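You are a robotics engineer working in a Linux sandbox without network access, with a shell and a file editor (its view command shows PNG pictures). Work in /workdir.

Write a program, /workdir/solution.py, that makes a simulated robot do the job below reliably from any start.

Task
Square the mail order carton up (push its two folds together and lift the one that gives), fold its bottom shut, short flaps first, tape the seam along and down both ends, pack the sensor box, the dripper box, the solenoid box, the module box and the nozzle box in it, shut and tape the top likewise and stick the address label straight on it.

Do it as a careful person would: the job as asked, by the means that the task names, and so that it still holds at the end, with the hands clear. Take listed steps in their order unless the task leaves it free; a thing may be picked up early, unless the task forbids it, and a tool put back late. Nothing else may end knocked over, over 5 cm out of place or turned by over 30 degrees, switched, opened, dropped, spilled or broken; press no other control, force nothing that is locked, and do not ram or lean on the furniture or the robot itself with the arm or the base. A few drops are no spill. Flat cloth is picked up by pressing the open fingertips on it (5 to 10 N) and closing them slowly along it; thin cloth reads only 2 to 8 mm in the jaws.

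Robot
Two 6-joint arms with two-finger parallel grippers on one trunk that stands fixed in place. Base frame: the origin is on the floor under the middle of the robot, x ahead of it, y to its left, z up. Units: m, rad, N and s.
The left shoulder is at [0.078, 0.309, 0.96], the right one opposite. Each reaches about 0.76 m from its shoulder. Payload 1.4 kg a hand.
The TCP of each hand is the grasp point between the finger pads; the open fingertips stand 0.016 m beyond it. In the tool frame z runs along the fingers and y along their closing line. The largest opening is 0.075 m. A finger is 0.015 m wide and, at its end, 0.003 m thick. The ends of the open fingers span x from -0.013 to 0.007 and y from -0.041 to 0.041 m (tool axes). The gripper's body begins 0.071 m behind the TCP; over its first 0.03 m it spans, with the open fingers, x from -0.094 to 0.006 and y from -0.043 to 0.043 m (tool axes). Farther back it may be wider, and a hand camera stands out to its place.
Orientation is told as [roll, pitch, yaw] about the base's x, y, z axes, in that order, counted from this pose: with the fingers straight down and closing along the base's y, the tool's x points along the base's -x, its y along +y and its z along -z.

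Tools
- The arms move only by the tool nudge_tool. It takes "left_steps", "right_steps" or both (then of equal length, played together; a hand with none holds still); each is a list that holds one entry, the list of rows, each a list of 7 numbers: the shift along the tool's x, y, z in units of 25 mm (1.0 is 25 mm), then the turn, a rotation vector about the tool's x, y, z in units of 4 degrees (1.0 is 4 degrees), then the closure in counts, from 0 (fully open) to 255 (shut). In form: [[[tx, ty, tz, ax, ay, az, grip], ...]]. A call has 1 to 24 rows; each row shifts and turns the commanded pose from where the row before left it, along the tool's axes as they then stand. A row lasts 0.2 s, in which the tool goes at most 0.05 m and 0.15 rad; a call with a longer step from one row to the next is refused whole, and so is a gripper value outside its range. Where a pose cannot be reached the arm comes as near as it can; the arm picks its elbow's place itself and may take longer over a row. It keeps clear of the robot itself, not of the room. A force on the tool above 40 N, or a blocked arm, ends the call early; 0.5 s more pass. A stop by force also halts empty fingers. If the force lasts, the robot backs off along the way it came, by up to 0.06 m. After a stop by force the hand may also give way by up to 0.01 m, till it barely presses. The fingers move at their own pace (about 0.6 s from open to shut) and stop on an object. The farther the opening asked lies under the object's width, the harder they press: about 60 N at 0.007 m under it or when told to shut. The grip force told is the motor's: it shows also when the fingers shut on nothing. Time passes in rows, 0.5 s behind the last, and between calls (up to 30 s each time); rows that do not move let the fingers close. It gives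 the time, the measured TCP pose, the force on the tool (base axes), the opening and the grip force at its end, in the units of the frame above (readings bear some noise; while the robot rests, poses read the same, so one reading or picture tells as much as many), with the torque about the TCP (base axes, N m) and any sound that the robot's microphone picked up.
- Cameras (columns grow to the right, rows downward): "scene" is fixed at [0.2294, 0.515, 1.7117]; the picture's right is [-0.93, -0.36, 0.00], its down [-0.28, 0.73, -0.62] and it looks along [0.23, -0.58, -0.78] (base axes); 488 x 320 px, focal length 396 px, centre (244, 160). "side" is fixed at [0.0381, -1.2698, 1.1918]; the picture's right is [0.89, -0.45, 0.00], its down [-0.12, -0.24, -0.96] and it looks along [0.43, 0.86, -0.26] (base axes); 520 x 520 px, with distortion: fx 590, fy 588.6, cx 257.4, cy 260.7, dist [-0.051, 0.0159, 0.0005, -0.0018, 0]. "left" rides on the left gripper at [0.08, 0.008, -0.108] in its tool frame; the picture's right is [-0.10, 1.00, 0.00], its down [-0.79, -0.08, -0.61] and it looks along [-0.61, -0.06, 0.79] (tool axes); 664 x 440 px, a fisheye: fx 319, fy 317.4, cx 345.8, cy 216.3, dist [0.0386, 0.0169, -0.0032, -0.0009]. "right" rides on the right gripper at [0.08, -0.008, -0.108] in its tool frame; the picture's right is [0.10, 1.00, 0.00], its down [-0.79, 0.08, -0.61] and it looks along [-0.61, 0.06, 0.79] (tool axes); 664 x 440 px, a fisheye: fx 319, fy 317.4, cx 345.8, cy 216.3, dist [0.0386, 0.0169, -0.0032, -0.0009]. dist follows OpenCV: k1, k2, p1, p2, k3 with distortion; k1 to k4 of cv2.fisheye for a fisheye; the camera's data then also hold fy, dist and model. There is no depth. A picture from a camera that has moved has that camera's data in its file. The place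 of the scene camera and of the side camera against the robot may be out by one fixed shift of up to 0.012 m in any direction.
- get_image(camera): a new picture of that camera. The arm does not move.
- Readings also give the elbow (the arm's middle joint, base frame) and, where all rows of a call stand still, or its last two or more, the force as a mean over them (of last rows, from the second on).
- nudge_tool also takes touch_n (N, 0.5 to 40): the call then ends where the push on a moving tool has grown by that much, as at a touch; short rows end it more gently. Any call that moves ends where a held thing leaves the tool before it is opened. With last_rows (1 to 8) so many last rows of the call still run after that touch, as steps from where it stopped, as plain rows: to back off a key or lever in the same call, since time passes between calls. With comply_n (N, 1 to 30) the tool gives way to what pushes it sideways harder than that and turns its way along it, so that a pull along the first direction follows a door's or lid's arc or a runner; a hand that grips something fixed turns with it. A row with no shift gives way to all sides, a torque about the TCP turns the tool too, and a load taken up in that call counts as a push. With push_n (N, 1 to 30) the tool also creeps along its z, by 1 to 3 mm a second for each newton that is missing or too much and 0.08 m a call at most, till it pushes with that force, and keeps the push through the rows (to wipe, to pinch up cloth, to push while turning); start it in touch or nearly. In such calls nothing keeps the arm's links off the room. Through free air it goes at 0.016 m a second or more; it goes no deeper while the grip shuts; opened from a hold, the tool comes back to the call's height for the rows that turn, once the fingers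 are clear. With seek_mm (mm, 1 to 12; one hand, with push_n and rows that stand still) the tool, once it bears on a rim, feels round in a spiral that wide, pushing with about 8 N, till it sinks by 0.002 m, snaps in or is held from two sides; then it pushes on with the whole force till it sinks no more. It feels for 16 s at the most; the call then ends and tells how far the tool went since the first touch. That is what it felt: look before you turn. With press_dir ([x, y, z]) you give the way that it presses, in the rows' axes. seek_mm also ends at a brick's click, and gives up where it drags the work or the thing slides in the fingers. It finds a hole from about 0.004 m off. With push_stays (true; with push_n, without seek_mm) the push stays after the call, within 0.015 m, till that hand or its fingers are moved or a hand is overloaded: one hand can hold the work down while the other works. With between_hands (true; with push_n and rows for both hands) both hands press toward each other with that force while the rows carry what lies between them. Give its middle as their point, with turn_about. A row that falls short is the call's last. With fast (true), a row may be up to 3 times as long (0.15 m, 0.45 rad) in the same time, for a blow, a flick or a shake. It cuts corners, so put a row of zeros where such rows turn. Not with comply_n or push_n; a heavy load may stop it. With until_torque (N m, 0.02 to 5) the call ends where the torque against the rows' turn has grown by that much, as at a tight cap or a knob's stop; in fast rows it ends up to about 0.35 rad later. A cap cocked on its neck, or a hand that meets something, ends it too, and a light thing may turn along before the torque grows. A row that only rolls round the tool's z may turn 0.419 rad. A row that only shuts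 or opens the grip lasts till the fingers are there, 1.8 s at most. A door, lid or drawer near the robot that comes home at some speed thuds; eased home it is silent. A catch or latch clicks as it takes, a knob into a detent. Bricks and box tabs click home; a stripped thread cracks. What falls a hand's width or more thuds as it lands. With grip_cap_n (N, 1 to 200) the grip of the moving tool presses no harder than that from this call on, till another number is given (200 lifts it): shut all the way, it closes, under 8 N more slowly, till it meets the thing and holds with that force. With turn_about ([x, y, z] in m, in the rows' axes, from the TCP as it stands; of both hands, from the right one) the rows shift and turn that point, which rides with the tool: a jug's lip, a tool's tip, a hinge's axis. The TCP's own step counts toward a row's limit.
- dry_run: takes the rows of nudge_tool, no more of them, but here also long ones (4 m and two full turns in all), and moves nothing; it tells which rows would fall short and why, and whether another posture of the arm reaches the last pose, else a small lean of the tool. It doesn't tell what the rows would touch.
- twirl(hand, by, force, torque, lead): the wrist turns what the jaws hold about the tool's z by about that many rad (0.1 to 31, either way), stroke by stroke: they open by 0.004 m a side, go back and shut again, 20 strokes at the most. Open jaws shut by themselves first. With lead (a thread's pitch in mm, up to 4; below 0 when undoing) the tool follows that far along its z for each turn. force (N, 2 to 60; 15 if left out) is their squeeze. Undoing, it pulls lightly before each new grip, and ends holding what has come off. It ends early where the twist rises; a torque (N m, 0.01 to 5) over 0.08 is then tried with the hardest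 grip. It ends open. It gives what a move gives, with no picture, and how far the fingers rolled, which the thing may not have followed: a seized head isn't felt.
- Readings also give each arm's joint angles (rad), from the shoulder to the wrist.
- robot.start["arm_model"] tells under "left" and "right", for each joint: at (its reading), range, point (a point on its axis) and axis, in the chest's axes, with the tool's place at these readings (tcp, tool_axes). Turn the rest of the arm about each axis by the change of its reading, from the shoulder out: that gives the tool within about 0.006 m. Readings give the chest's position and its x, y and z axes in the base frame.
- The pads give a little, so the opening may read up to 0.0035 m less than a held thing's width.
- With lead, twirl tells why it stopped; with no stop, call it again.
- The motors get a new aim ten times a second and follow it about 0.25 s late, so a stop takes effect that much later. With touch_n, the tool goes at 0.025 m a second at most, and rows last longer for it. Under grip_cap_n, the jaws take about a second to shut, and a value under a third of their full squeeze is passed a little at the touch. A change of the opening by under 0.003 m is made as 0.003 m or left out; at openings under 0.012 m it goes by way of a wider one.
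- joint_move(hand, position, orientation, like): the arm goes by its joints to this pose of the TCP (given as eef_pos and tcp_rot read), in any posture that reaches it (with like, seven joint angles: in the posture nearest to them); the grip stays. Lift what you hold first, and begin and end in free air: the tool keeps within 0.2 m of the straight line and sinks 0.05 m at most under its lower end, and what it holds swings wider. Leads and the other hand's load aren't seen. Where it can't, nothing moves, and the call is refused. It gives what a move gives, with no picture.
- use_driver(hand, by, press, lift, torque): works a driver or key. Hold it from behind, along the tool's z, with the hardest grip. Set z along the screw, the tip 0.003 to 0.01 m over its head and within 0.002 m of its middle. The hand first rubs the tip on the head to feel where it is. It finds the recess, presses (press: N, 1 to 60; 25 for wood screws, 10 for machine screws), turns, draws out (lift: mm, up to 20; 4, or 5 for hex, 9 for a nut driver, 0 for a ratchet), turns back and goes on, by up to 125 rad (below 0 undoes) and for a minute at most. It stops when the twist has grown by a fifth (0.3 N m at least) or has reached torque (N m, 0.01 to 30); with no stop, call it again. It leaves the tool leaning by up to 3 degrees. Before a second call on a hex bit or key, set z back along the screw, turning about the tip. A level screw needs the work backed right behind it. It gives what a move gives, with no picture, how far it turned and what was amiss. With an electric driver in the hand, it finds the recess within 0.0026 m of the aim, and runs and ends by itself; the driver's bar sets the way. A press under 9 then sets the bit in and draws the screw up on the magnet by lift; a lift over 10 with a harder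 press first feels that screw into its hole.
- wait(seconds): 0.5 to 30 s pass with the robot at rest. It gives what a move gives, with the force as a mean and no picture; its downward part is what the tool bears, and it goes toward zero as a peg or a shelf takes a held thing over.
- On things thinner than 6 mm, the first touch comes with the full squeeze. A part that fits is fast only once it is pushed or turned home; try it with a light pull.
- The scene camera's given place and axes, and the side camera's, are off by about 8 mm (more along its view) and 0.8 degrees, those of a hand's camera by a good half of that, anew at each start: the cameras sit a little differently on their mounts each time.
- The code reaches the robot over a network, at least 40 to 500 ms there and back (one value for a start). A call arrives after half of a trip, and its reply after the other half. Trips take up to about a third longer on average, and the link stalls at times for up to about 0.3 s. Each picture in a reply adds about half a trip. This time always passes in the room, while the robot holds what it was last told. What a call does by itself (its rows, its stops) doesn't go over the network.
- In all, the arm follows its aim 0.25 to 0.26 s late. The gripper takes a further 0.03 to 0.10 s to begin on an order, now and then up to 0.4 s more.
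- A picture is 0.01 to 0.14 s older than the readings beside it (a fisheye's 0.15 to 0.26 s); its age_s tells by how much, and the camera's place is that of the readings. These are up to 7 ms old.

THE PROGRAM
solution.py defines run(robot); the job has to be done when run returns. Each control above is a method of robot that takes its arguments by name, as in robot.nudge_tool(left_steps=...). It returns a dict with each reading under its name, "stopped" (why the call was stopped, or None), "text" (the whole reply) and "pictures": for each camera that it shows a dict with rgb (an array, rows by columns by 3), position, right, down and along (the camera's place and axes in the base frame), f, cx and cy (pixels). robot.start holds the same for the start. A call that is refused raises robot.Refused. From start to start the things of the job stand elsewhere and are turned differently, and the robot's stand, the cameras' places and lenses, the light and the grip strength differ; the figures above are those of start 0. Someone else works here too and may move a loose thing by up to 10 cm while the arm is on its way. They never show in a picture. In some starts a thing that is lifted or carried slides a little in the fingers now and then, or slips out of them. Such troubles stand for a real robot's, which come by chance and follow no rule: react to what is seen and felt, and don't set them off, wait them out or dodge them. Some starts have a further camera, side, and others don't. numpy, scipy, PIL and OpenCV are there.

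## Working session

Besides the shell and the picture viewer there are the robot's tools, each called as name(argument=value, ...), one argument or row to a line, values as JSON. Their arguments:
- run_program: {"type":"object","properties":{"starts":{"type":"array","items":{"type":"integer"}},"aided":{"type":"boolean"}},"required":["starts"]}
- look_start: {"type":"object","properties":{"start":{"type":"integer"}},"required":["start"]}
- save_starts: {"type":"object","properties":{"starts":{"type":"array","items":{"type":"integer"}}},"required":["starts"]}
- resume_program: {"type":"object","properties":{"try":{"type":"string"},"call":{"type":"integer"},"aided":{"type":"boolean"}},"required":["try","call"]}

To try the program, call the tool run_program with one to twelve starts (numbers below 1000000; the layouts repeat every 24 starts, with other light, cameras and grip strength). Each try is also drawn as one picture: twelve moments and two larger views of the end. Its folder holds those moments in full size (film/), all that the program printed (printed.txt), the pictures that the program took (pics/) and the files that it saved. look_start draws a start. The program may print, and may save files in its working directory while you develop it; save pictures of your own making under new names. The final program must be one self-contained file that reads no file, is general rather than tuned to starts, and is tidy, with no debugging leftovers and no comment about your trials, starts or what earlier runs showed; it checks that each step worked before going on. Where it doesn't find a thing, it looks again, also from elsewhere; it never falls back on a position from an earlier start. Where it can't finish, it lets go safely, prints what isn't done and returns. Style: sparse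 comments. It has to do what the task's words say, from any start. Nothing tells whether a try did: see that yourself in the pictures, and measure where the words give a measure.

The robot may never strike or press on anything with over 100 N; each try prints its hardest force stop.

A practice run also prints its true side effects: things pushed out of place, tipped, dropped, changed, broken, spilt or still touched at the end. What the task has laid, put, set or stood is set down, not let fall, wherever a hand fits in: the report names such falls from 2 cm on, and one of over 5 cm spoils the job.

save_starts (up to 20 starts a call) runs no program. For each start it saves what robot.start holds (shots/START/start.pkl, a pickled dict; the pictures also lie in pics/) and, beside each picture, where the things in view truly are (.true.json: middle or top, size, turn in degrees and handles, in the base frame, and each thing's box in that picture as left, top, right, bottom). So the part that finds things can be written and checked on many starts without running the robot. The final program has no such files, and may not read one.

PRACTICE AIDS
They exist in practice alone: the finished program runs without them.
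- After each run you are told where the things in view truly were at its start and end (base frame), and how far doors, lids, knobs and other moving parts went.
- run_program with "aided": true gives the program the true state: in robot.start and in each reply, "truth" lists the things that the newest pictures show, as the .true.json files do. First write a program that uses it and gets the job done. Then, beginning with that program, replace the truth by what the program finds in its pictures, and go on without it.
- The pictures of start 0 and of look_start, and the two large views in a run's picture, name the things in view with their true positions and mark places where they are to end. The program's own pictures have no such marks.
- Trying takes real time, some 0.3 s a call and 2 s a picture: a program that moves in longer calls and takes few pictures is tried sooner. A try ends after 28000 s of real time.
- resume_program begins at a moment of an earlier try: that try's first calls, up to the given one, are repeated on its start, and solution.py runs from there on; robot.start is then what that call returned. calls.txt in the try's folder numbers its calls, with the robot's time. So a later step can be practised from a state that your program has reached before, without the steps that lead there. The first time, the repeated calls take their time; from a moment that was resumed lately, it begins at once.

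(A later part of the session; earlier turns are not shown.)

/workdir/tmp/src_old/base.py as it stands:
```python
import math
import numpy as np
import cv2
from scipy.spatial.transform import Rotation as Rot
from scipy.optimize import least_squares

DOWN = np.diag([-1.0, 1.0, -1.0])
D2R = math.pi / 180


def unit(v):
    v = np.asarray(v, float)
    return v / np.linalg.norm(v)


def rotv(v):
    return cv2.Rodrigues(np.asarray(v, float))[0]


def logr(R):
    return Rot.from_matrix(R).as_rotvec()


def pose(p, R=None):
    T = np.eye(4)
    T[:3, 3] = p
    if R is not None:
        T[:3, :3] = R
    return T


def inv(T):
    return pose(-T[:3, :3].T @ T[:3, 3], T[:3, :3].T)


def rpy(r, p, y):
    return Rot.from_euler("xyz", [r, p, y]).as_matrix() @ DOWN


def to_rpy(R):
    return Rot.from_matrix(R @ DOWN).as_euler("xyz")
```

View /workdir/tmp/m.png

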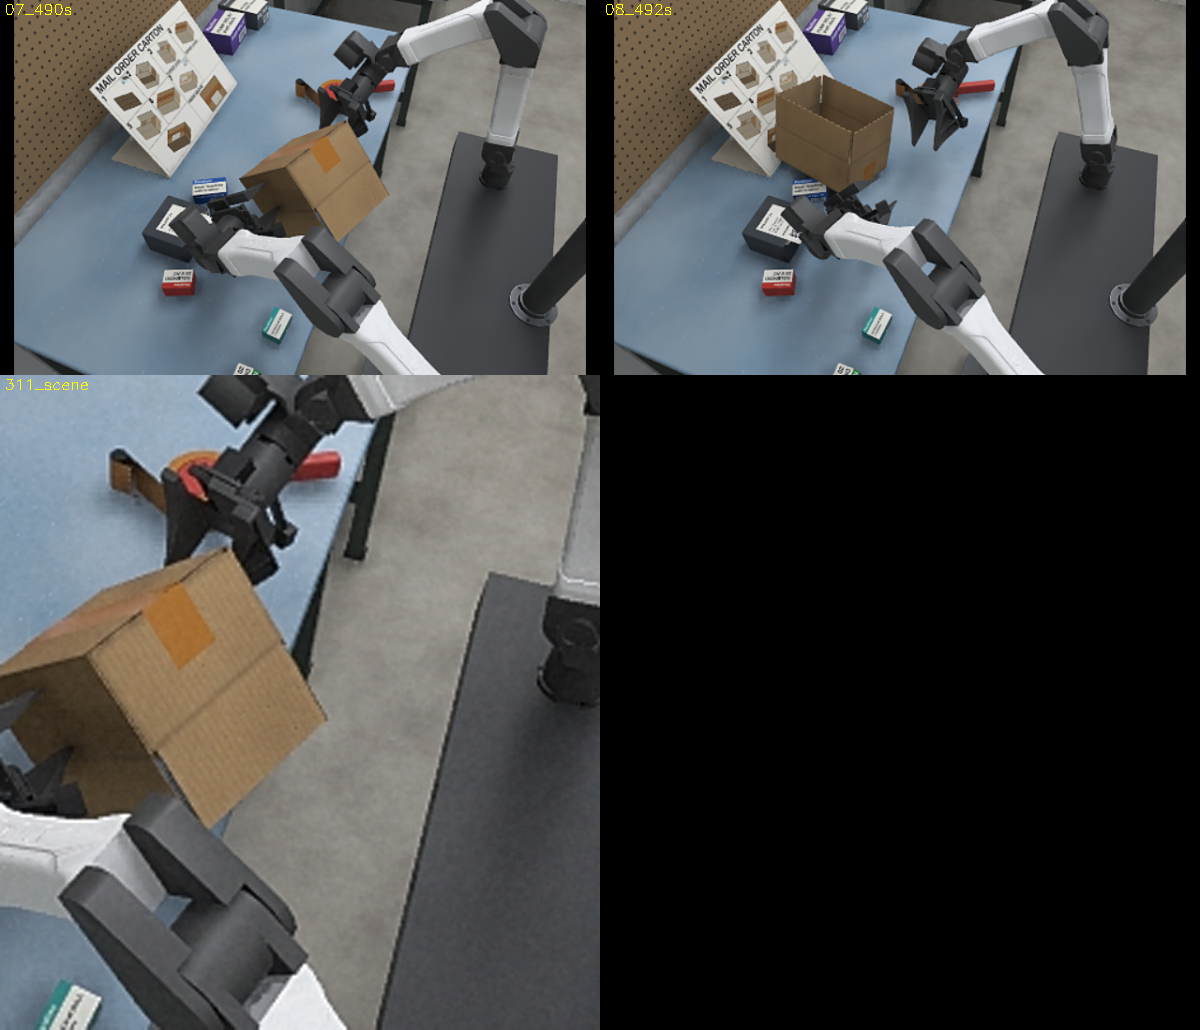

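```bash
cd /workdir && wc -l src/*.py && ls runs | tail -5
```

```text
   41 src/aid.py
  353 src/arm.py
   91 src/base.py
   59 src/cam.py
  123 src/carton.py
   79 src/dev.py
  468 src/job.py
   68 src/kin.py
 1282 total
044_start0
045_start0
046_start0
047_start0
048_start0
```

```bash
cd /workdir && cat src/base.py src/kin.py src/carton.py src/arm.py
```

```text
import itertools
import math

import cv2
import numpy as np
from scipy.optimize import least_squares
from scipy.spatial.transform import Rotation as Rot

D2R = math.pi / 180
EX, EY, EZ = np.eye(3)
DOWN = np.diag([-1.0, 1.0, -1.0])


class Failed(Exception):
    pass


def norm(v):
    return np.linalg.norm(v, axis=-1)


def unit(v):
    v = np.asarray(v, float)
    return v / norm(v)[..., None]


def rotv(v):
    return cv2.Rodrigues(np.asarray(v, float))[0]


def logr(R):
    return Rot.from_matrix(R).as_rotvec()


def turn(axis, angle):
    angle = np.asarray(angle, float)
    R = np.zeros(angle.shape + (3, 3))
    i, j = (axis + 1) % 3, (axis + 2) % 3
    R[..., axis, axis] = 1
    R[..., i, i] = R[..., j, j] = np.cos(angle)
    R[..., j, i] = np.sin(angle)
    R[..., i, j] = -R[..., j, i]
    return R


def rx(a):
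    return turn(0, a)


def ry(a):
    return turn(1, a)


def rz(a):
    return turn(2, a)


def pose(p, R=np.eye(3)):
    p = np.asarray(p, float)
    T = np.zeros(np.broadcast_shapes(p.shape[:-1], R.shape[:-2]) + (4, 4))
    T[..., :3, :3], T[..., :3, 3], T[..., 3, 3] = R, p, 1
    return T


def inv(T):
    R = np.swapaxes(T[..., :3, :3], -1, -2)
    return pose(-(R @ T[..., :3, 3:])[..., 0], R)


def apply(T, p):
    return np.asarray(p, float) @ T[:3, :3].T + T[:3, 3]


def small(x):
    return pose(x[:3], rotv(x[3:6]))


def between(A, B, t):
    return pose(A[:3, 3] + (B[:3, 3] - A[:3, 3]) * t, A[:3, :3] @ rotv(logr(A[:3, :3].T @ B[:3, :3]) * t))


def apart(A, B):
    return norm(A[:3, 3] - B[:3, 3]), norm(logr(A[:3, :3].T @ B[:3, :3]))


def wrap(a, period=2 * math.pi):
    return (a + period / 2) % period - period / 2


def grid(*axes):
    return np.array(list(itertools.product(*axes)), float).T


# ---------------------------------------------------------------- kinematics
SIDE = {"left": 1.0, "right": -1.0}
UPPER, FORE, FORE_UP, WRIST, HAND, HAND_OFF, TIP = 0.264, 0.245, 0.06, 0.074, 0.1663, 0.044, 0.016
Q_LO = np.array([-2.5, -1.536, -1.30, -3.107, -1.536, -2.059])
Q_HI = np.array([2.5, 2.059, 1.484, -0.035, 1.536, 2.059])


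def joints_of(hand, angles):
    a, s = angles, -SIDE[hand]
    return np.array([s * a[0], a[1], a[3] - math.pi / 2, a[4] - math.pi / 2, s * (a[5] - math.pi / 2), s * a[6]])


def chain(hand, q):
    """Points on the six joint axes, the axes, and the tool pose."""
    R0 = rz(q[..., 0])
    R1 = R0 @ ry(q[..., 1])
    R2 = R1 @ ry(q[..., 2])
    R3 = R2 @ ry(q[..., 3])
    R = R3 @ rx(-q[..., 4]) @ rz(-q[..., 5]) @ DOWN
    p0 = np.array([0.06, 0.3 * SIDE[hand], 0.96]) + 0 * R0[..., 0]
    p1 = p0 + 0.02 * R0[..., 0]
    p2 = p1 + UPPER * R1[..., 2]
    p3 = p2 + FORE * R2[..., 0] + FORE_UP * R2[..., 2]
    p4 = p3 - WRIST * R3[..., 2]
    n = R0[..., 1]
    return (np.stack([p0, p1, p2, p3, p4, p4], -2), np.stack([R0[..., 2], n, n, n, -R3[..., 0], R[..., 2]], -2),
            pose(p4 + HAND * R[..., 2] + HAND_OFF * R[..., 0], R))


def fk(hand, q):
    return chain(hand, q)[2]


def ik(hand, T):
    """Joint angles for a tool pose, and how much farther the arm could stretch."""
    R = T[..., :3, :3]
    w = T[..., :3, 3] - HAND * R[..., 2] - HAND_OFF * R[..., 0] - [0.06, 0.3 * SIDE[hand], 0.96]
    q0 = np.arctan2(w[..., 1], w[..., 0])
    M = rz(-q0) @ R @ DOWN
    tilt = wrap(np.arctan2(M[..., 0, 2], M[..., 2, 2]) + 1) - 1
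    q4 = np.arcsin(np.clip(M[..., 1, 2], -1, 1))
    q5 = -np.arctan2(M[..., 1, 0], M[..., 1, 1])
    r = np.hypot(w[..., 0], w[..., 1]) - 0.02 + WRIST * np.sin(tilt)
    z = w[..., 2] + WRIST * np.cos(tilt)
    fore, d = math.hypot(FORE, FORE_UP), np.hypot(r, z)
    bend = np.arccos(np.clip((d * d - UPPER ** 2 - fore ** 2) / (2 * UPPER * fore), -1, 1))
    q1 = np.arctan2(r, z) - np.arctan2(fore * np.sin(bend), UPPER + fore * np.cos(bend))
    q2 = bend - math.atan2(FORE, FORE_UP)
    return np.stack([q0, q1, q2, tilt - q1 - q2, q4, q5], -1), UPPER + fore - d


def frame(z, x=None, y=None):
    """Tool axes with the fingers along z and the x (or y) axis as near as can be to the given one."""
    z = unit(z)
    y = unit(np.cross(z, x if y is None else np.cross(y, z)))
    z = z + 0 * y
    return np.stack([np.cross(y, z), y, z], -1)


def aimed(heading, lean, roll=0.0):
    """Tool axes that lean from straight down toward a heading, rolled from the camera's being underneath."""
    return rz(heading) @ ry(-np.asarray(lean, float)) @ DOWN @ rz(roll)


def tip_pose(tip, R):
    return pose(np.asarray(tip, float) - TIP * R[..., 2], R)


# ---------------------------------------------------------------- the carton's shape
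TABLE = 0.74
LONG, WIDE, CARD = 0.24, 0.17, 0.0035
HIGH_LONG, HIGH_SHORT, FLAP, SLOT = 0.0505, 0.047, 0.0865, 0.002
WALLS = ("front", "right", "back", "left")


def wall_frames(shear):
    """Wall frames in the carton's frame: x from bottom to top, z inward, origin on the card's mid-plane."""
    c, s = math.cos(shear), math.sin(shear)
    corners = np.array([[0, LONG / 2, 0], [0, -LONG / 2, 0], [0, -LONG / 2 - WIDE * c, WIDE * s],
                        [0, LONG / 2 - WIDE * c, WIDE * s]]) + [0, 0, CARD / 2]
    frames = []
    for i, turn in enumerate((0, -shear, math.pi, math.pi - shear)):
        R = rx(turn)
        frames.append(pose((corners[i] + corners[(i + 1) % 4]) / 2 - R[:, 2] * CARD / 2, R))
    return frames


def carton_plates(T, shear, bottom, top):
    """Poses and half sizes of the four walls, the four bottom flaps and the four top flaps."""
    poses, halves = [None] * 12, [None] * 12
    for i, W in enumerate(wall_frames(shear)):
        W = T @ W
        high, half = (HIGH_SHORT, WIDE / 2) if i % 2 else (HIGH_LONG, LONG / 2)
        poses[i], halves[i] = W, (high, half, CARD / 2)
        for k, end, angle in ((4, -1, bottom[i]), (8, 1, top[i])):
            R = ry(-end * angle)
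            poses[k + i] = W @ pose(np.array([end * high, 0, 0]) + end * FLAP / 2 * R[:, 0], R)
            halves[k + i] = (FLAP / 2, half - SLOT, CARD / 2)
    return np.array(poses), np.array(halves)


class Carton:
    """Its frame lies in the front wall: x runs from bottom to top, y along the seams, z toward the back wall."""

    def __init__(self, T, shear=2 * D2R, flaps=np.zeros((2, 4))):
        self.T, self.shear, self.flaps = T, shear, np.array(flaps, float)

    def but(self, **changes):
        return Carton(**{"T": self.T, "shear": self.shear, "flaps": self.flaps, **changes})

    def plates(self):
        return carton_plates(self.T, self.shear, *self.flaps)

    def boxes(self, without=()):
        return [box for i, box in enumerate(zip(*self.plates())) if i not in without]

    @property
    def middle(self):
        return self.T @ pose([0, -WIDE / 2 * math.cos(self.shear), CARD / 2 + WIDE / 2 * math.sin(self.shear)])

    def folded(self, end, walls, angle):
        flaps = self.flaps.copy()
        flaps[end, list(walls)] = angle
        return self.but(flaps=flaps)

    def on_flap(self, end, wall, radius, along=0.0, off=0.0):
        """A point on the outer face of a flap, counted from its crease."""
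        return apply(self.plates()[0][4 + 4 * end + wall], [(2 * end - 1) * (radius - FLAP / 2), along, -CARD / 2 - off])

    @property
    def upper(self):
        return int(self.T[2, 0] > 0)

    def moved(self, M):
        self.T = M @ self.T


def hit_depth(origin, dirs, poses, halves):
    """Distance along each ray to each box (inf where it misses)."""
    o = np.einsum("bij,bi->bj", poses[:, :3, :3], origin - poses[:, :3, 3])
    d = np.einsum("ni,bij->nbj", dirs, poses[:, :3, :3])
    d = np.where(np.abs(d) < 1e-9, 1e-9, d)
    a, b = (-halves - o) / d, (halves - o) / d
    near, far = np.minimum(a, b).max(-1), np.maximum(a, b).min(-1)
    return np.where((near <= far) & (far > 0), np.maximum(near, 0), np.inf)


def edge_samples(halves, step):
    """Points along the boxes' edges: box index, place and direction in the box's frame."""
    idx, pts, dirs = [], [], []
    for b, h in enumerate(halves):
        for a in range(3):
            if h[a] < 0.005:
                continue
            n = max(2, int(2 * h[a] / step))
            for s1 in (-1, 1):
                for s2 in (-1, 1):
                    p = np.zeros((n, 3))
                    p[:, a] = (np.arange(n) + 0.5) / n * 2 - 1
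                    p[:, (a + 1) % 3], p[:, (a + 2) % 3] = s1, s2
                    pts.append(p * h)
                    dirs.append(np.tile(np.eye(3)[a], (n, 1)))
                    idx += [b] * n
    return np.array(idx), np.vstack(pts), np.vstack(dirs)


def place(poses, idx, pts):
    return np.einsum("nij,nj->ni", poses[idx, :3, :3], pts) + poses[idx, :3, 3]


def outline(view, poses, halves, step=0.008):
    """Edge samples that lie on the boxes' silhouette in this view, with their outward picture normals."""
    idx, pts, dirs = edge_samples(halves, step)
    P = place(poses, idx, pts)
    uv = view.project(P)
    tan = view.project(place(poses, idx, pts + dirs * 0.002)) - uv
    size = np.linalg.norm(tan, axis=1)
    keep = (uv[:, 0] > 6) & (uv[:, 0] < view.w - 7) & (uv[:, 1] > 6) & (uv[:, 1] < view.h - 7) & (size > 0.15)
    idx, pts, uv, tan = idx[keep], pts[keep], uv[keep], tan[keep] / size[keep, None]
    n = np.stack([-tan[:, 1], tan[:, 0]], 1)
    eye = view.T[:3, 3]

    def covered(off):
        return np.isfinite(hit_depth(eye, view.rays(uv + n * off), poses, halves)).any(1)

    plus, minus = covered(0.1) | covered(3.0), covered(-0.1) | covered(-3.0)
    keep = plus != minus
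    n[plus] *= -1
    return idx[keep], pts[keep], uv[keep], n[keep]


# ---------------------------------------------------------------- arms
LEADS = np.array([[0.0] * 6, [0.006, 0.025, 0.017, 0.022, 0.018, 0.016], [-0.006, -0.028, -0.027, -0.023, -0.018, -0.016]])
FINE = np.array([0.0015, 0.0015, 0.002, 0.003, 0.004, 0.006])
STIFF = np.array([80.0, 80.0, 80.0, 10.0, 10.0, 10.0])
# calibration: joint zeros, camera mount, sag per N m, gear play, arm mount
CAL_MEAN = np.r_[np.zeros(12), 0, 0.0004, 0.0004, 0.008, 0.012, 0, -0.003, -0.001, -0.0006, -0.0013, -0.0017, -0.0015,
                 0, 0, -0.003, -0.002, -0.015, 0]
CAL_SIGMA = np.r_[0.008, 0.02, 0.025, 0.05, 0.035, 0.06, [0.003] * 3, [0.005] * 3, 1e-4, 0.0008, 0.001, 0.002, 0.003,
                  1e-4, [0.0007] * 6, [0.012] * 2, 0.005, 0.004, 0.008, 0.002]
# spheres (x, y, z, radius) that fill a finger, counted from its pad, and the rest of the hand
FINGER = np.array([[0, 0.002, 0.012, 0.004], [-0.003, 0.003, -0.002, 0.007], [-0.008, 0.006, -0.02, 0.011],
                   [-0.014, 0.008, -0.037, 0.014], [-0.009, 0.011, -0.055, 0.014], [-0.036, 0.008, -0.052, 0.015],
                   [-0.06, 0.006, -0.058, 0.012], [-0.084, 0.004, -0.061, 0.010]])
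FINGER_HULL = np.array([[x, y * w, -0.074] for x, w in ((0.005, 0.024), (-0.094, 0.01)) for y in (-1, 1)])
PALM = np.array([[x, y, -0.083, 0.02] for x in (-0.012, -0.044, -0.076) for y in (-0.026, 0.026)]
                + [[-0.044, 0, z, 0.033] for z in (-0.11, -0.14, -0.172)]
                + [[0.01, 0, -0.13, 0.01], [0.045, 0, -0.128, 0.01], [0.088, 0, -0.122, 0.02]])


def camera_mount(hand):
    s = SIDE[hand]
    along = unit([-0.609, -0.0595 * s, 0.791])
    return pose([0.0797, 0.0083 * s, -0.108], frame(along, x=[-0.0975 * s, 0.9952, 0.0005]))


def load_torques(points, axes, at, force):
    return (np.cross(axes, at[..., None, :] - points) * force).sum(-1)


def weight_torques(hand, q, load=None):
    """Joint torques from the arm's own weight and from a held load (mass, place in the tool's frame)."""
    pts, axes, T = chain(hand, q)
    p1, p2, p3, p4 = np.moveaxis(pts, -2, 0)[1:5]
    parts = [(1, (p1 + p2) / 2, 1.0), (2, p2 * 0.55 + p3 * 0.45, 1.0), (3, (p3 + p4) / 2, 0.45), (4, p4, 0.4),
             (5, p4 + T[..., :3, 2] * 0.07, 0.65)]
    if load:
        parts.append((5, T[..., :3, 3] + T[..., :3, :3] @ load[1], load[0]))
    return sum(load_torques(pts, axes, p, -9.81 * m * EZ) * (np.arange(6) <= j) for j, p, m in parts)


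def arm_mount(hand, cal):
    base = pose([0.06, 0.3 * SIDE[hand], 0.92])
    return base @ small(cal[24:30]) @ inv(base)


def true_pose(hand, cal, q, tau, play):
    return arm_mount(hand, cal) @ fk(hand, q + cal[:6] + cal[12:18] * tau + cal[18:24] * play)


class Arm:
    def __init__(self, hand):
        self.hand, self.side = hand, SIDE[hand]
        self.base = np.array([0.06, 0.3 * self.side, 0.96])
        self.cal = CAL_MEAN.copy()
        self.grip, self.gap = 0.0, 0.075
        self.load = self.push = self.held = None
        self.point = TIP * EZ
        self.q = self.q_cmd = self.goal = None
        self.play, self.way = np.zeros(6), np.zeros(6, int)
        self.leads = LEADS.copy()
        self.force = np.zeros(3)

    def read(self, reply):
        q = joints_of(self.hand, reply[self.hand + "_joint angles"])
        if self.q is not None:
            self.play = np.clip(self.play + (q - self.q) / 0.004, -1, 1)
        self.q = q
        self.gap = reply[self.hand + "_finger_gap"]
        self.force = np.array(reply[self.hand + "_contact_force"])

    def state(self):
        return self.q, weight_torques(self.hand, self.q, self.load) + self.push_torques(self.q), self.play

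    def push_torques(self, q):
        if self.push is None:
            return 0.0
        pts, axes, T = chain(self.hand, q)
        return load_torques(pts, axes, T[..., :3, 3] + T[..., :3, :3] @ self.point, -self.push)

    def at(self, q):
        return true_pose(self.hand, self.cal, q, weight_torques(self.hand, q, self.load), 0.0)

    @property
    def T(self):
        return true_pose(self.hand, self.cal, *self.state())

    @property
    def tip(self):
        return apply(self.T, TIP * EZ)

    @property
    def mount(self):
        return camera_mount(self.hand) @ small(self.cal[6:12])

    def heading(self, p):
        return math.atan2(p[1] - self.base[1], p[0] - self.base[0])

    def solve(self, T):
        """Joint readings at which the tool truly has this pose, and their margin to the limits."""
        q, stretch = ik(self.hand, inv(arm_mount(self.hand, self.cal)) @ T)
        q = q - self.cal[:6] - self.cal[12:18] * (weight_torques(self.hand, q, self.load) + self.push_torques(q))
        return q, np.minimum(np.minimum(q - Q_LO, Q_HI - q).min(-1), 8 * (stretch - 0.004))

    def body(self, q, gap=None):
        """Centres and radii of spheres that fill the arm and what it holds; the fingertips come first."""
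        pts, axes, T = chain(self.hand, q + self.cal[:6])
        finger = FINGER + [0, (self.gap if gap is None else gap) / 2, 0, 0]
        local = [np.stack([finger, finger * [1, -1, 1, 1]], 1).reshape(-1, 4), PALM]
        local = np.vstack(local + ([] if self.held is None else [self.held]))
        p1, p2, p3, p4 = np.moveaxis(pts, -2, 0)[1:5]
        knee = p2 + FORE_UP * unit(np.cross(p3 - p2, axes[..., 1, :]))
        links = [(p4 - 0.062 * axes[..., 4, :], 0.042), (p3, 0.046), (p2, 0.056), (knee, 0.046)]
        links += [(p3 + (knee - p3) * t, 0.032) for t in (0.2, 0.4, 0.6, 0.8)]
        links += [(p1 + (p2 - p1) * t, 0.045) for t in (0.25, 0.5, 0.75)]
        centres = np.concatenate([local[:, :3] @ np.swapaxes(T[..., :3, :3], -1, -2) + T[..., None, :3, 3],
                                  np.stack([p for p, _ in links], -2)], -2)
        return apply(arm_mount(self.hand, self.cal), centres), np.r_[local[:, 3], [r for _, r in links]]

    def commands(self, qs):
        """Motor aims that lead the wanted joint path by the friction's lag and by the give under load and push."""
        qs = np.array(qs)
        give = (weight_torques(self.hand, qs, self.load) - weight_torques(self.hand, qs) + self.push_torques(qs)) / STIFF
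        leads, here = [], self.q
        for q in qs:
            moves = np.abs(q - here) > FINE
            self.way = np.where(moves, np.sign(q - here), self.way).astype(int)
            here = np.where(moves, q, here)
            leads.append(self.leads[self.way, np.arange(6)])
        self.wanted = qs[-1]
        return np.clip(qs + leads - give, Q_LO + 0.005, Q_HI - 0.005)

    def learn(self, gain):
        """Corrects the leads by what a move through free air has left over."""
        self.leads[self.way, np.arange(6)] += gain * np.clip(self.wanted - self.q, -0.02, 0.02)
        self.leads = np.clip(self.leads, LEADS - 0.025, LEADS + 0.025)

    @property
    def miss(self):
        return norm(apply(self.T, self.point) - apply(self.goal, self.point))


def closure(gap):
    return float(np.clip(255 * (1 - gap / 0.075), 0, 255))


def between_joints(a, b, t):
    return a + (b - a) * t


def box_distance(points, boxes):
    """Signed distance from points to the nearest of the boxes, given as pairs of pose and half sizes."""
    best = np.full(points.shape[:-1], 1.0)
    for T, half in boxes:
        d = np.abs((points - T[:3, 3]) @ T[:3, :3]) - half
        best = np.minimum(best, norm(np.maximum(d, 0)) + np.minimum(d.max(-1), 0))
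    return best


class Robot:
    """Moves both arms along paths of true tool poses."""

    def __init__(self, link):
        self.link = link
        self.left, self.right = Arm("left"), Arm("right")
        self.arms = (self.left, self.right)
        self.rng = np.random.default_rng(0)
        self.read(link.start)

    def other(self, arm):
        return self.right if arm is self.left else self.left

    def read(self, reply):
        for arm in self.arms:
            arm.read(reply)
        return reply

    def sync(self, arm):
        T = fk(arm.hand, np.clip(arm.q, Q_LO + 0.01, Q_HI - 0.01))
        angles = Rot.from_matrix(T[:3, :3] @ DOWN).as_euler("xyz")
        self.read(self.link.joint_move(hand=arm.hand, position=T[:3, 3].tolist(), orientation=angles.tolist()))
        arm.q_cmd, arm.goal = ik(arm.hand, T)[0], arm.T

    def play(self, paths, hold=1, grips=None):
        """Plays joint paths of equal length, one entry a row; tells whether the robot got through."""
        aims = {arm: np.vstack([arm.q_cmd, arm.commands(qs)]) for arm, qs in paths.items()}
        count = len(next(iter(aims.values())))
        parts = np.ones(count - 1)
        for arm, qs in aims.items():
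            T = fk(arm.hand, qs)
            D = inv(T[:-1]) @ T[1:]
            parts = np.maximum(parts, np.ceil(np.maximum(norm(D[:, :3, 3]) / 0.044, norm(logr(D[:, :3, :3])) / 0.13)))
        at = np.r_[np.concatenate([i + np.arange(n) / n for i, n in enumerate(parts)]), [count - 1] * (hold + 1)]
        rows = {}
        for arm, qs in aims.items():
            aims[arm] = np.array([np.interp(at, np.arange(count), joint) for joint in qs.T]).T
            T = fk(arm.hand, aims[arm])
            D = inv(T[:-1]) @ T[1:]
            rows[arm] = np.c_[D[:, :3, 3] / 0.025, logr(D[:, :3, :3]) / (4 * D2R), np.full(len(D), arm.grip)]
            if grips and arm in grips:
                rows[arm][-hold - 2:, 6] = arm.grip = closure(grips[arm])
        for k in range(0, len(at) - 1, 24):
            reply = self.read(self.link.nudge_tool(**{a.hand + "_steps": [rows[a][k:k + 24].tolist()] for a in rows}))
            for arm in rows:
                arm.q_cmd = aims[arm][k + 1:k + 25][-1]
            if reply["stopped"] or "short" in reply["text"]:
                print("stopped:", reply["stopped"], [l[:200] for l in reply["text"].split("\n") if "short" in l])
                for arm in rows:
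                    self.sync(arm)
                return False
        return True

    def follow(self, ways, speed=0.12, hold=1, grips=None):
        """Moves through tool poses on straight lines; two hands go through their lists in step."""
        ways = {arm: [arm.goal, *np.reshape(w, (-1, 4, 4))] for arm, w in ways.items()}
        poses = {arm: [] for arm in ways}
        for i in range(1, max(len(w) for w in ways.values())):
            legs = {arm: (w[min(i, len(w)) - 1], w[min(i, len(w) - 1)]) for arm, w in ways.items()}
            n = max(1, *(math.ceil(max(d, a / 4) / speed / 0.2 - 0.1) for d, a in (apart(*g) for g in legs.values())))
            for arm, (A, B) in legs.items():
                poses[arm] += [between(A, B, (k + 1) / n) for k in range(n)]
        paths = {}
        for arm, w in poses.items():
            paths[arm], margin = arm.solve(np.array(w))
            if margin.min() < -0.2:
                raise Failed("a pose is out of the %s arm's reach" % arm.hand)
            if margin.min() < 0: print('   reach', arm.hand, margin.min().round(2), paths[arm][margin.argmin()])  #dev
        for arm, w in ways.items():
            arm.goal = w[-1]
        return self.play(paths, hold, grips)

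    def settle(self, *arms, hold=2):
        """Takes up what is left between the tools and their goals."""
        return self.play({arm: [arm.solve(arm.goal)[0]] for arm in arms}, hold)

    def refine(self, *arms, within=0.0015):
        """Brings tools that touch nothing close to their goals."""
        for _ in range(3):
            arms = [arm for arm in arms if arm.miss > within]
            if not arms:
                break
            for arm in arms:
                arm.learn(0.8)
            self.settle(*arms, hold=1)

    def jaws(self, gaps, **options):
        for arm, gap in gaps.items():
            arm.grip = closure(gap)
        self.read(self.link.nudge_tool(**{a.hand + "_steps": [[[0.0] * 6 + [a.grip]] * 2] for a in gaps}, **options))

    def clearance(self, arm, q, avoid, touch=(), gap=None, partner=True):
        """Room between the arm and the boxes to avoid, those that its fingertips may touch, and the other arm."""
        centres, radii = arm.body(q, gap)
        room = (box_distance(centres, avoid) - radii).min(-1)
        room = np.minimum(room, (box_distance(centres[..., 4:, :], touch) - radii[4:]).min(-1) + 0.006)
        if partner is not False:
            other = self.other(arm)
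            far, size = other.body(other.q if partner is True else partner)
            d = (centres ** 2).sum(-1)[..., None] + (far ** 2).sum(-1) - 2 * centres @ far.T
            room = np.minimum(room, (np.sqrt(np.maximum(d, 0)) - size - radii[:, None]).min((-1, -2)) - 0.01)
        return room

    def rate(self, arm, options, avoid, touch=(), gap=None, partner=True, keep=600, cost=0.0):
        """Scores rows of tool poses by their worst joint margin and room; 1 is ample, below 0 won't do."""
        q, margin = arm.solve(options)
        score = np.minimum(margin.min(-1) / 0.2, 1)
        best = np.argsort(cost - score)[:keep]
        best = best[score[best] > -0.5]
        room = np.full(len(score), -9.0)
        room[best] = self.clearance(arm, q[best], avoid, touch, gap, partner).min(-1) / 0.015
        return np.where(score > -0.5, np.minimum(score, room), score - 9)

    def choose(self, arm, options, avoid, touch=(), gap=None, partner=True, cost=0.0, what="a move"):
        score = self.rate(arm, options, avoid, touch, gap, partner, cost=cost)
        k = np.argmax(score - cost - 10 * (score < -0.3))
        if score[k] < 0.6: print('   tight', what, arm.hand, score[k].round(2), arm.solve(options[k])[1].min().round(2))  #dev
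        if score[k] < -0.3:
            raise Failed("the %s arm has no posture for %s" % (arm.hand, what))
        return k

    def thread(self, arm, options, avoid, touch, gap, partner=None, cost=0.0, what="a move"):
        """Picks one tool pose for each waypoint, so that all have room and each lies near the one before."""
        layers = []
        for k, poses in enumerate(options):
            score = self.rate(arm, poses[:, None], avoid[k], touch[k], gap, False if partner is None else partner[k], 900)
            price = np.broadcast_to(cost, options.shape[:2])[k] + 2 * (1 - score) ** 2
            best = np.argsort(price)[:400]
            q, total, back = arm.solve(poses[best])[0], price[best], None
            if layers:
                step = ((q[:, None] - layers[-1][1]) ** 2).sum(-1)
                sums = layers[-1][2] + 2 * step + 4 * step ** 2
                total, back = total + sums.min(1), sums.argmin(1)
            layers.append((best, q, total, back, score[best]))
        i, way, worst = layers[-1][2].argmin(), [], 1.0
        for poses, (best, _, _, back, score) in zip(options[::-1], layers[::-1]):
            way.append(poses[best[i]])
            worst, i = min(worst, score[i]), i if back is None else back[i]
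        if worst < 0.6: print('   tight', what, arm.hand, round(worst, 2))  #dev
        if worst < -0.4:
            raise Failed("the %s arm has no posture for %s" % (arm.hand, what))
        return np.array(way[::-1])

    def route(self, arm, end, avoid, gap):
        """Joint waypoints to the end that keep clear of things, from two trees grown toward each other."""
        ends = np.array([arm.q, end])
        own = self.clearance(arm, ends, avoid, gap=gap)

        def advance(a, b):
            qs = a + (b - a) * np.linspace(0, 1, 3 + int(np.abs(b - a).max() / 0.05))[:, None]
            near = np.abs(qs[:, None] - ends).max(-1)
            need = np.minimum(room, (np.minimum(own, room) - 0.003 + 0.04 * near).min(-1))
            blocked = np.flatnonzero(self.clearance(arm, qs, avoid, gap=gap) < need)
            return (b, True) if not len(blocked) else (qs[max(0, blocked[0] - 2)], False)

        def extend(tree, q):
            parent = min(tree, key=lambda node: norm(node[-1] - q))
            q, arrived = advance(parent[-1], q)
            if arrived or norm(q - parent[-1]) > 0.05:
                tree.append(parent + [q])
                return tree[-1], arrived
            return parent, False

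        for room in (0.025, 0.016, 0.009):
            if advance(*ends)[1]:
                return [end]
            trees = [[[q]] for q in ends]
            for i in range(300):
                side = i % 2
                q = between_joints(ends[side], ends[1 - side], self.rng.random() ** 2)
                q = q + self.rng.normal(size=6) * [0.3, 0.4, 0.4, 0.4, 0.3, 0.3] + [0, -0.3, 0, 0, 0, 0]
                first = extend(trees[side], np.clip(q, Q_LO + 0.1, Q_HI - 0.1))[0]
                second, met = extend(trees[1 - side], first[-1])
                if met:
                    path = (first + second[-2::-1])[::1 - 2 * side]
                    for _ in range(40):
                        (j, s), (k, t) = (divmod(x, 1) for x in np.sort(self.rng.random(2)) * (len(path) - 1))
                        j, k = int(j), int(k)
                        a, b = between_joints(*path[j:j + 2], s), between_joints(*path[k:k + 2], t)
                        if k > j and advance(a, b)[1]:
                            path = path[:j + 1] + [a, b] + path[k + 1:]
                    return path[1:]
        raise Failed("the %s arm finds no free way" % arm.hand)

    def go(self, arm, T, avoid, gap=None, pace=0.13, hold=1):
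        """Moves to a tool pose by the joints, round whatever is in the way."""
        end = np.clip(arm.solve(T)[0], Q_LO + 0.02, Q_HI - 0.02)
        path = np.array([arm.q] + self.route(arm, end, avoid, arm.gap))
        length = np.r_[0, np.cumsum(np.abs(np.diff(path, axis=0)).max(-1) + 1e-6)]
        at = np.linspace(0, length[-1], math.ceil(length[-1] / pace) + 1)[1:]
        arm.goal = T
        return self.play({arm: np.array([np.interp(at, length, joint) for joint in path.T]).T}, hold,
                         None if gap is None else {arm: gap})
```

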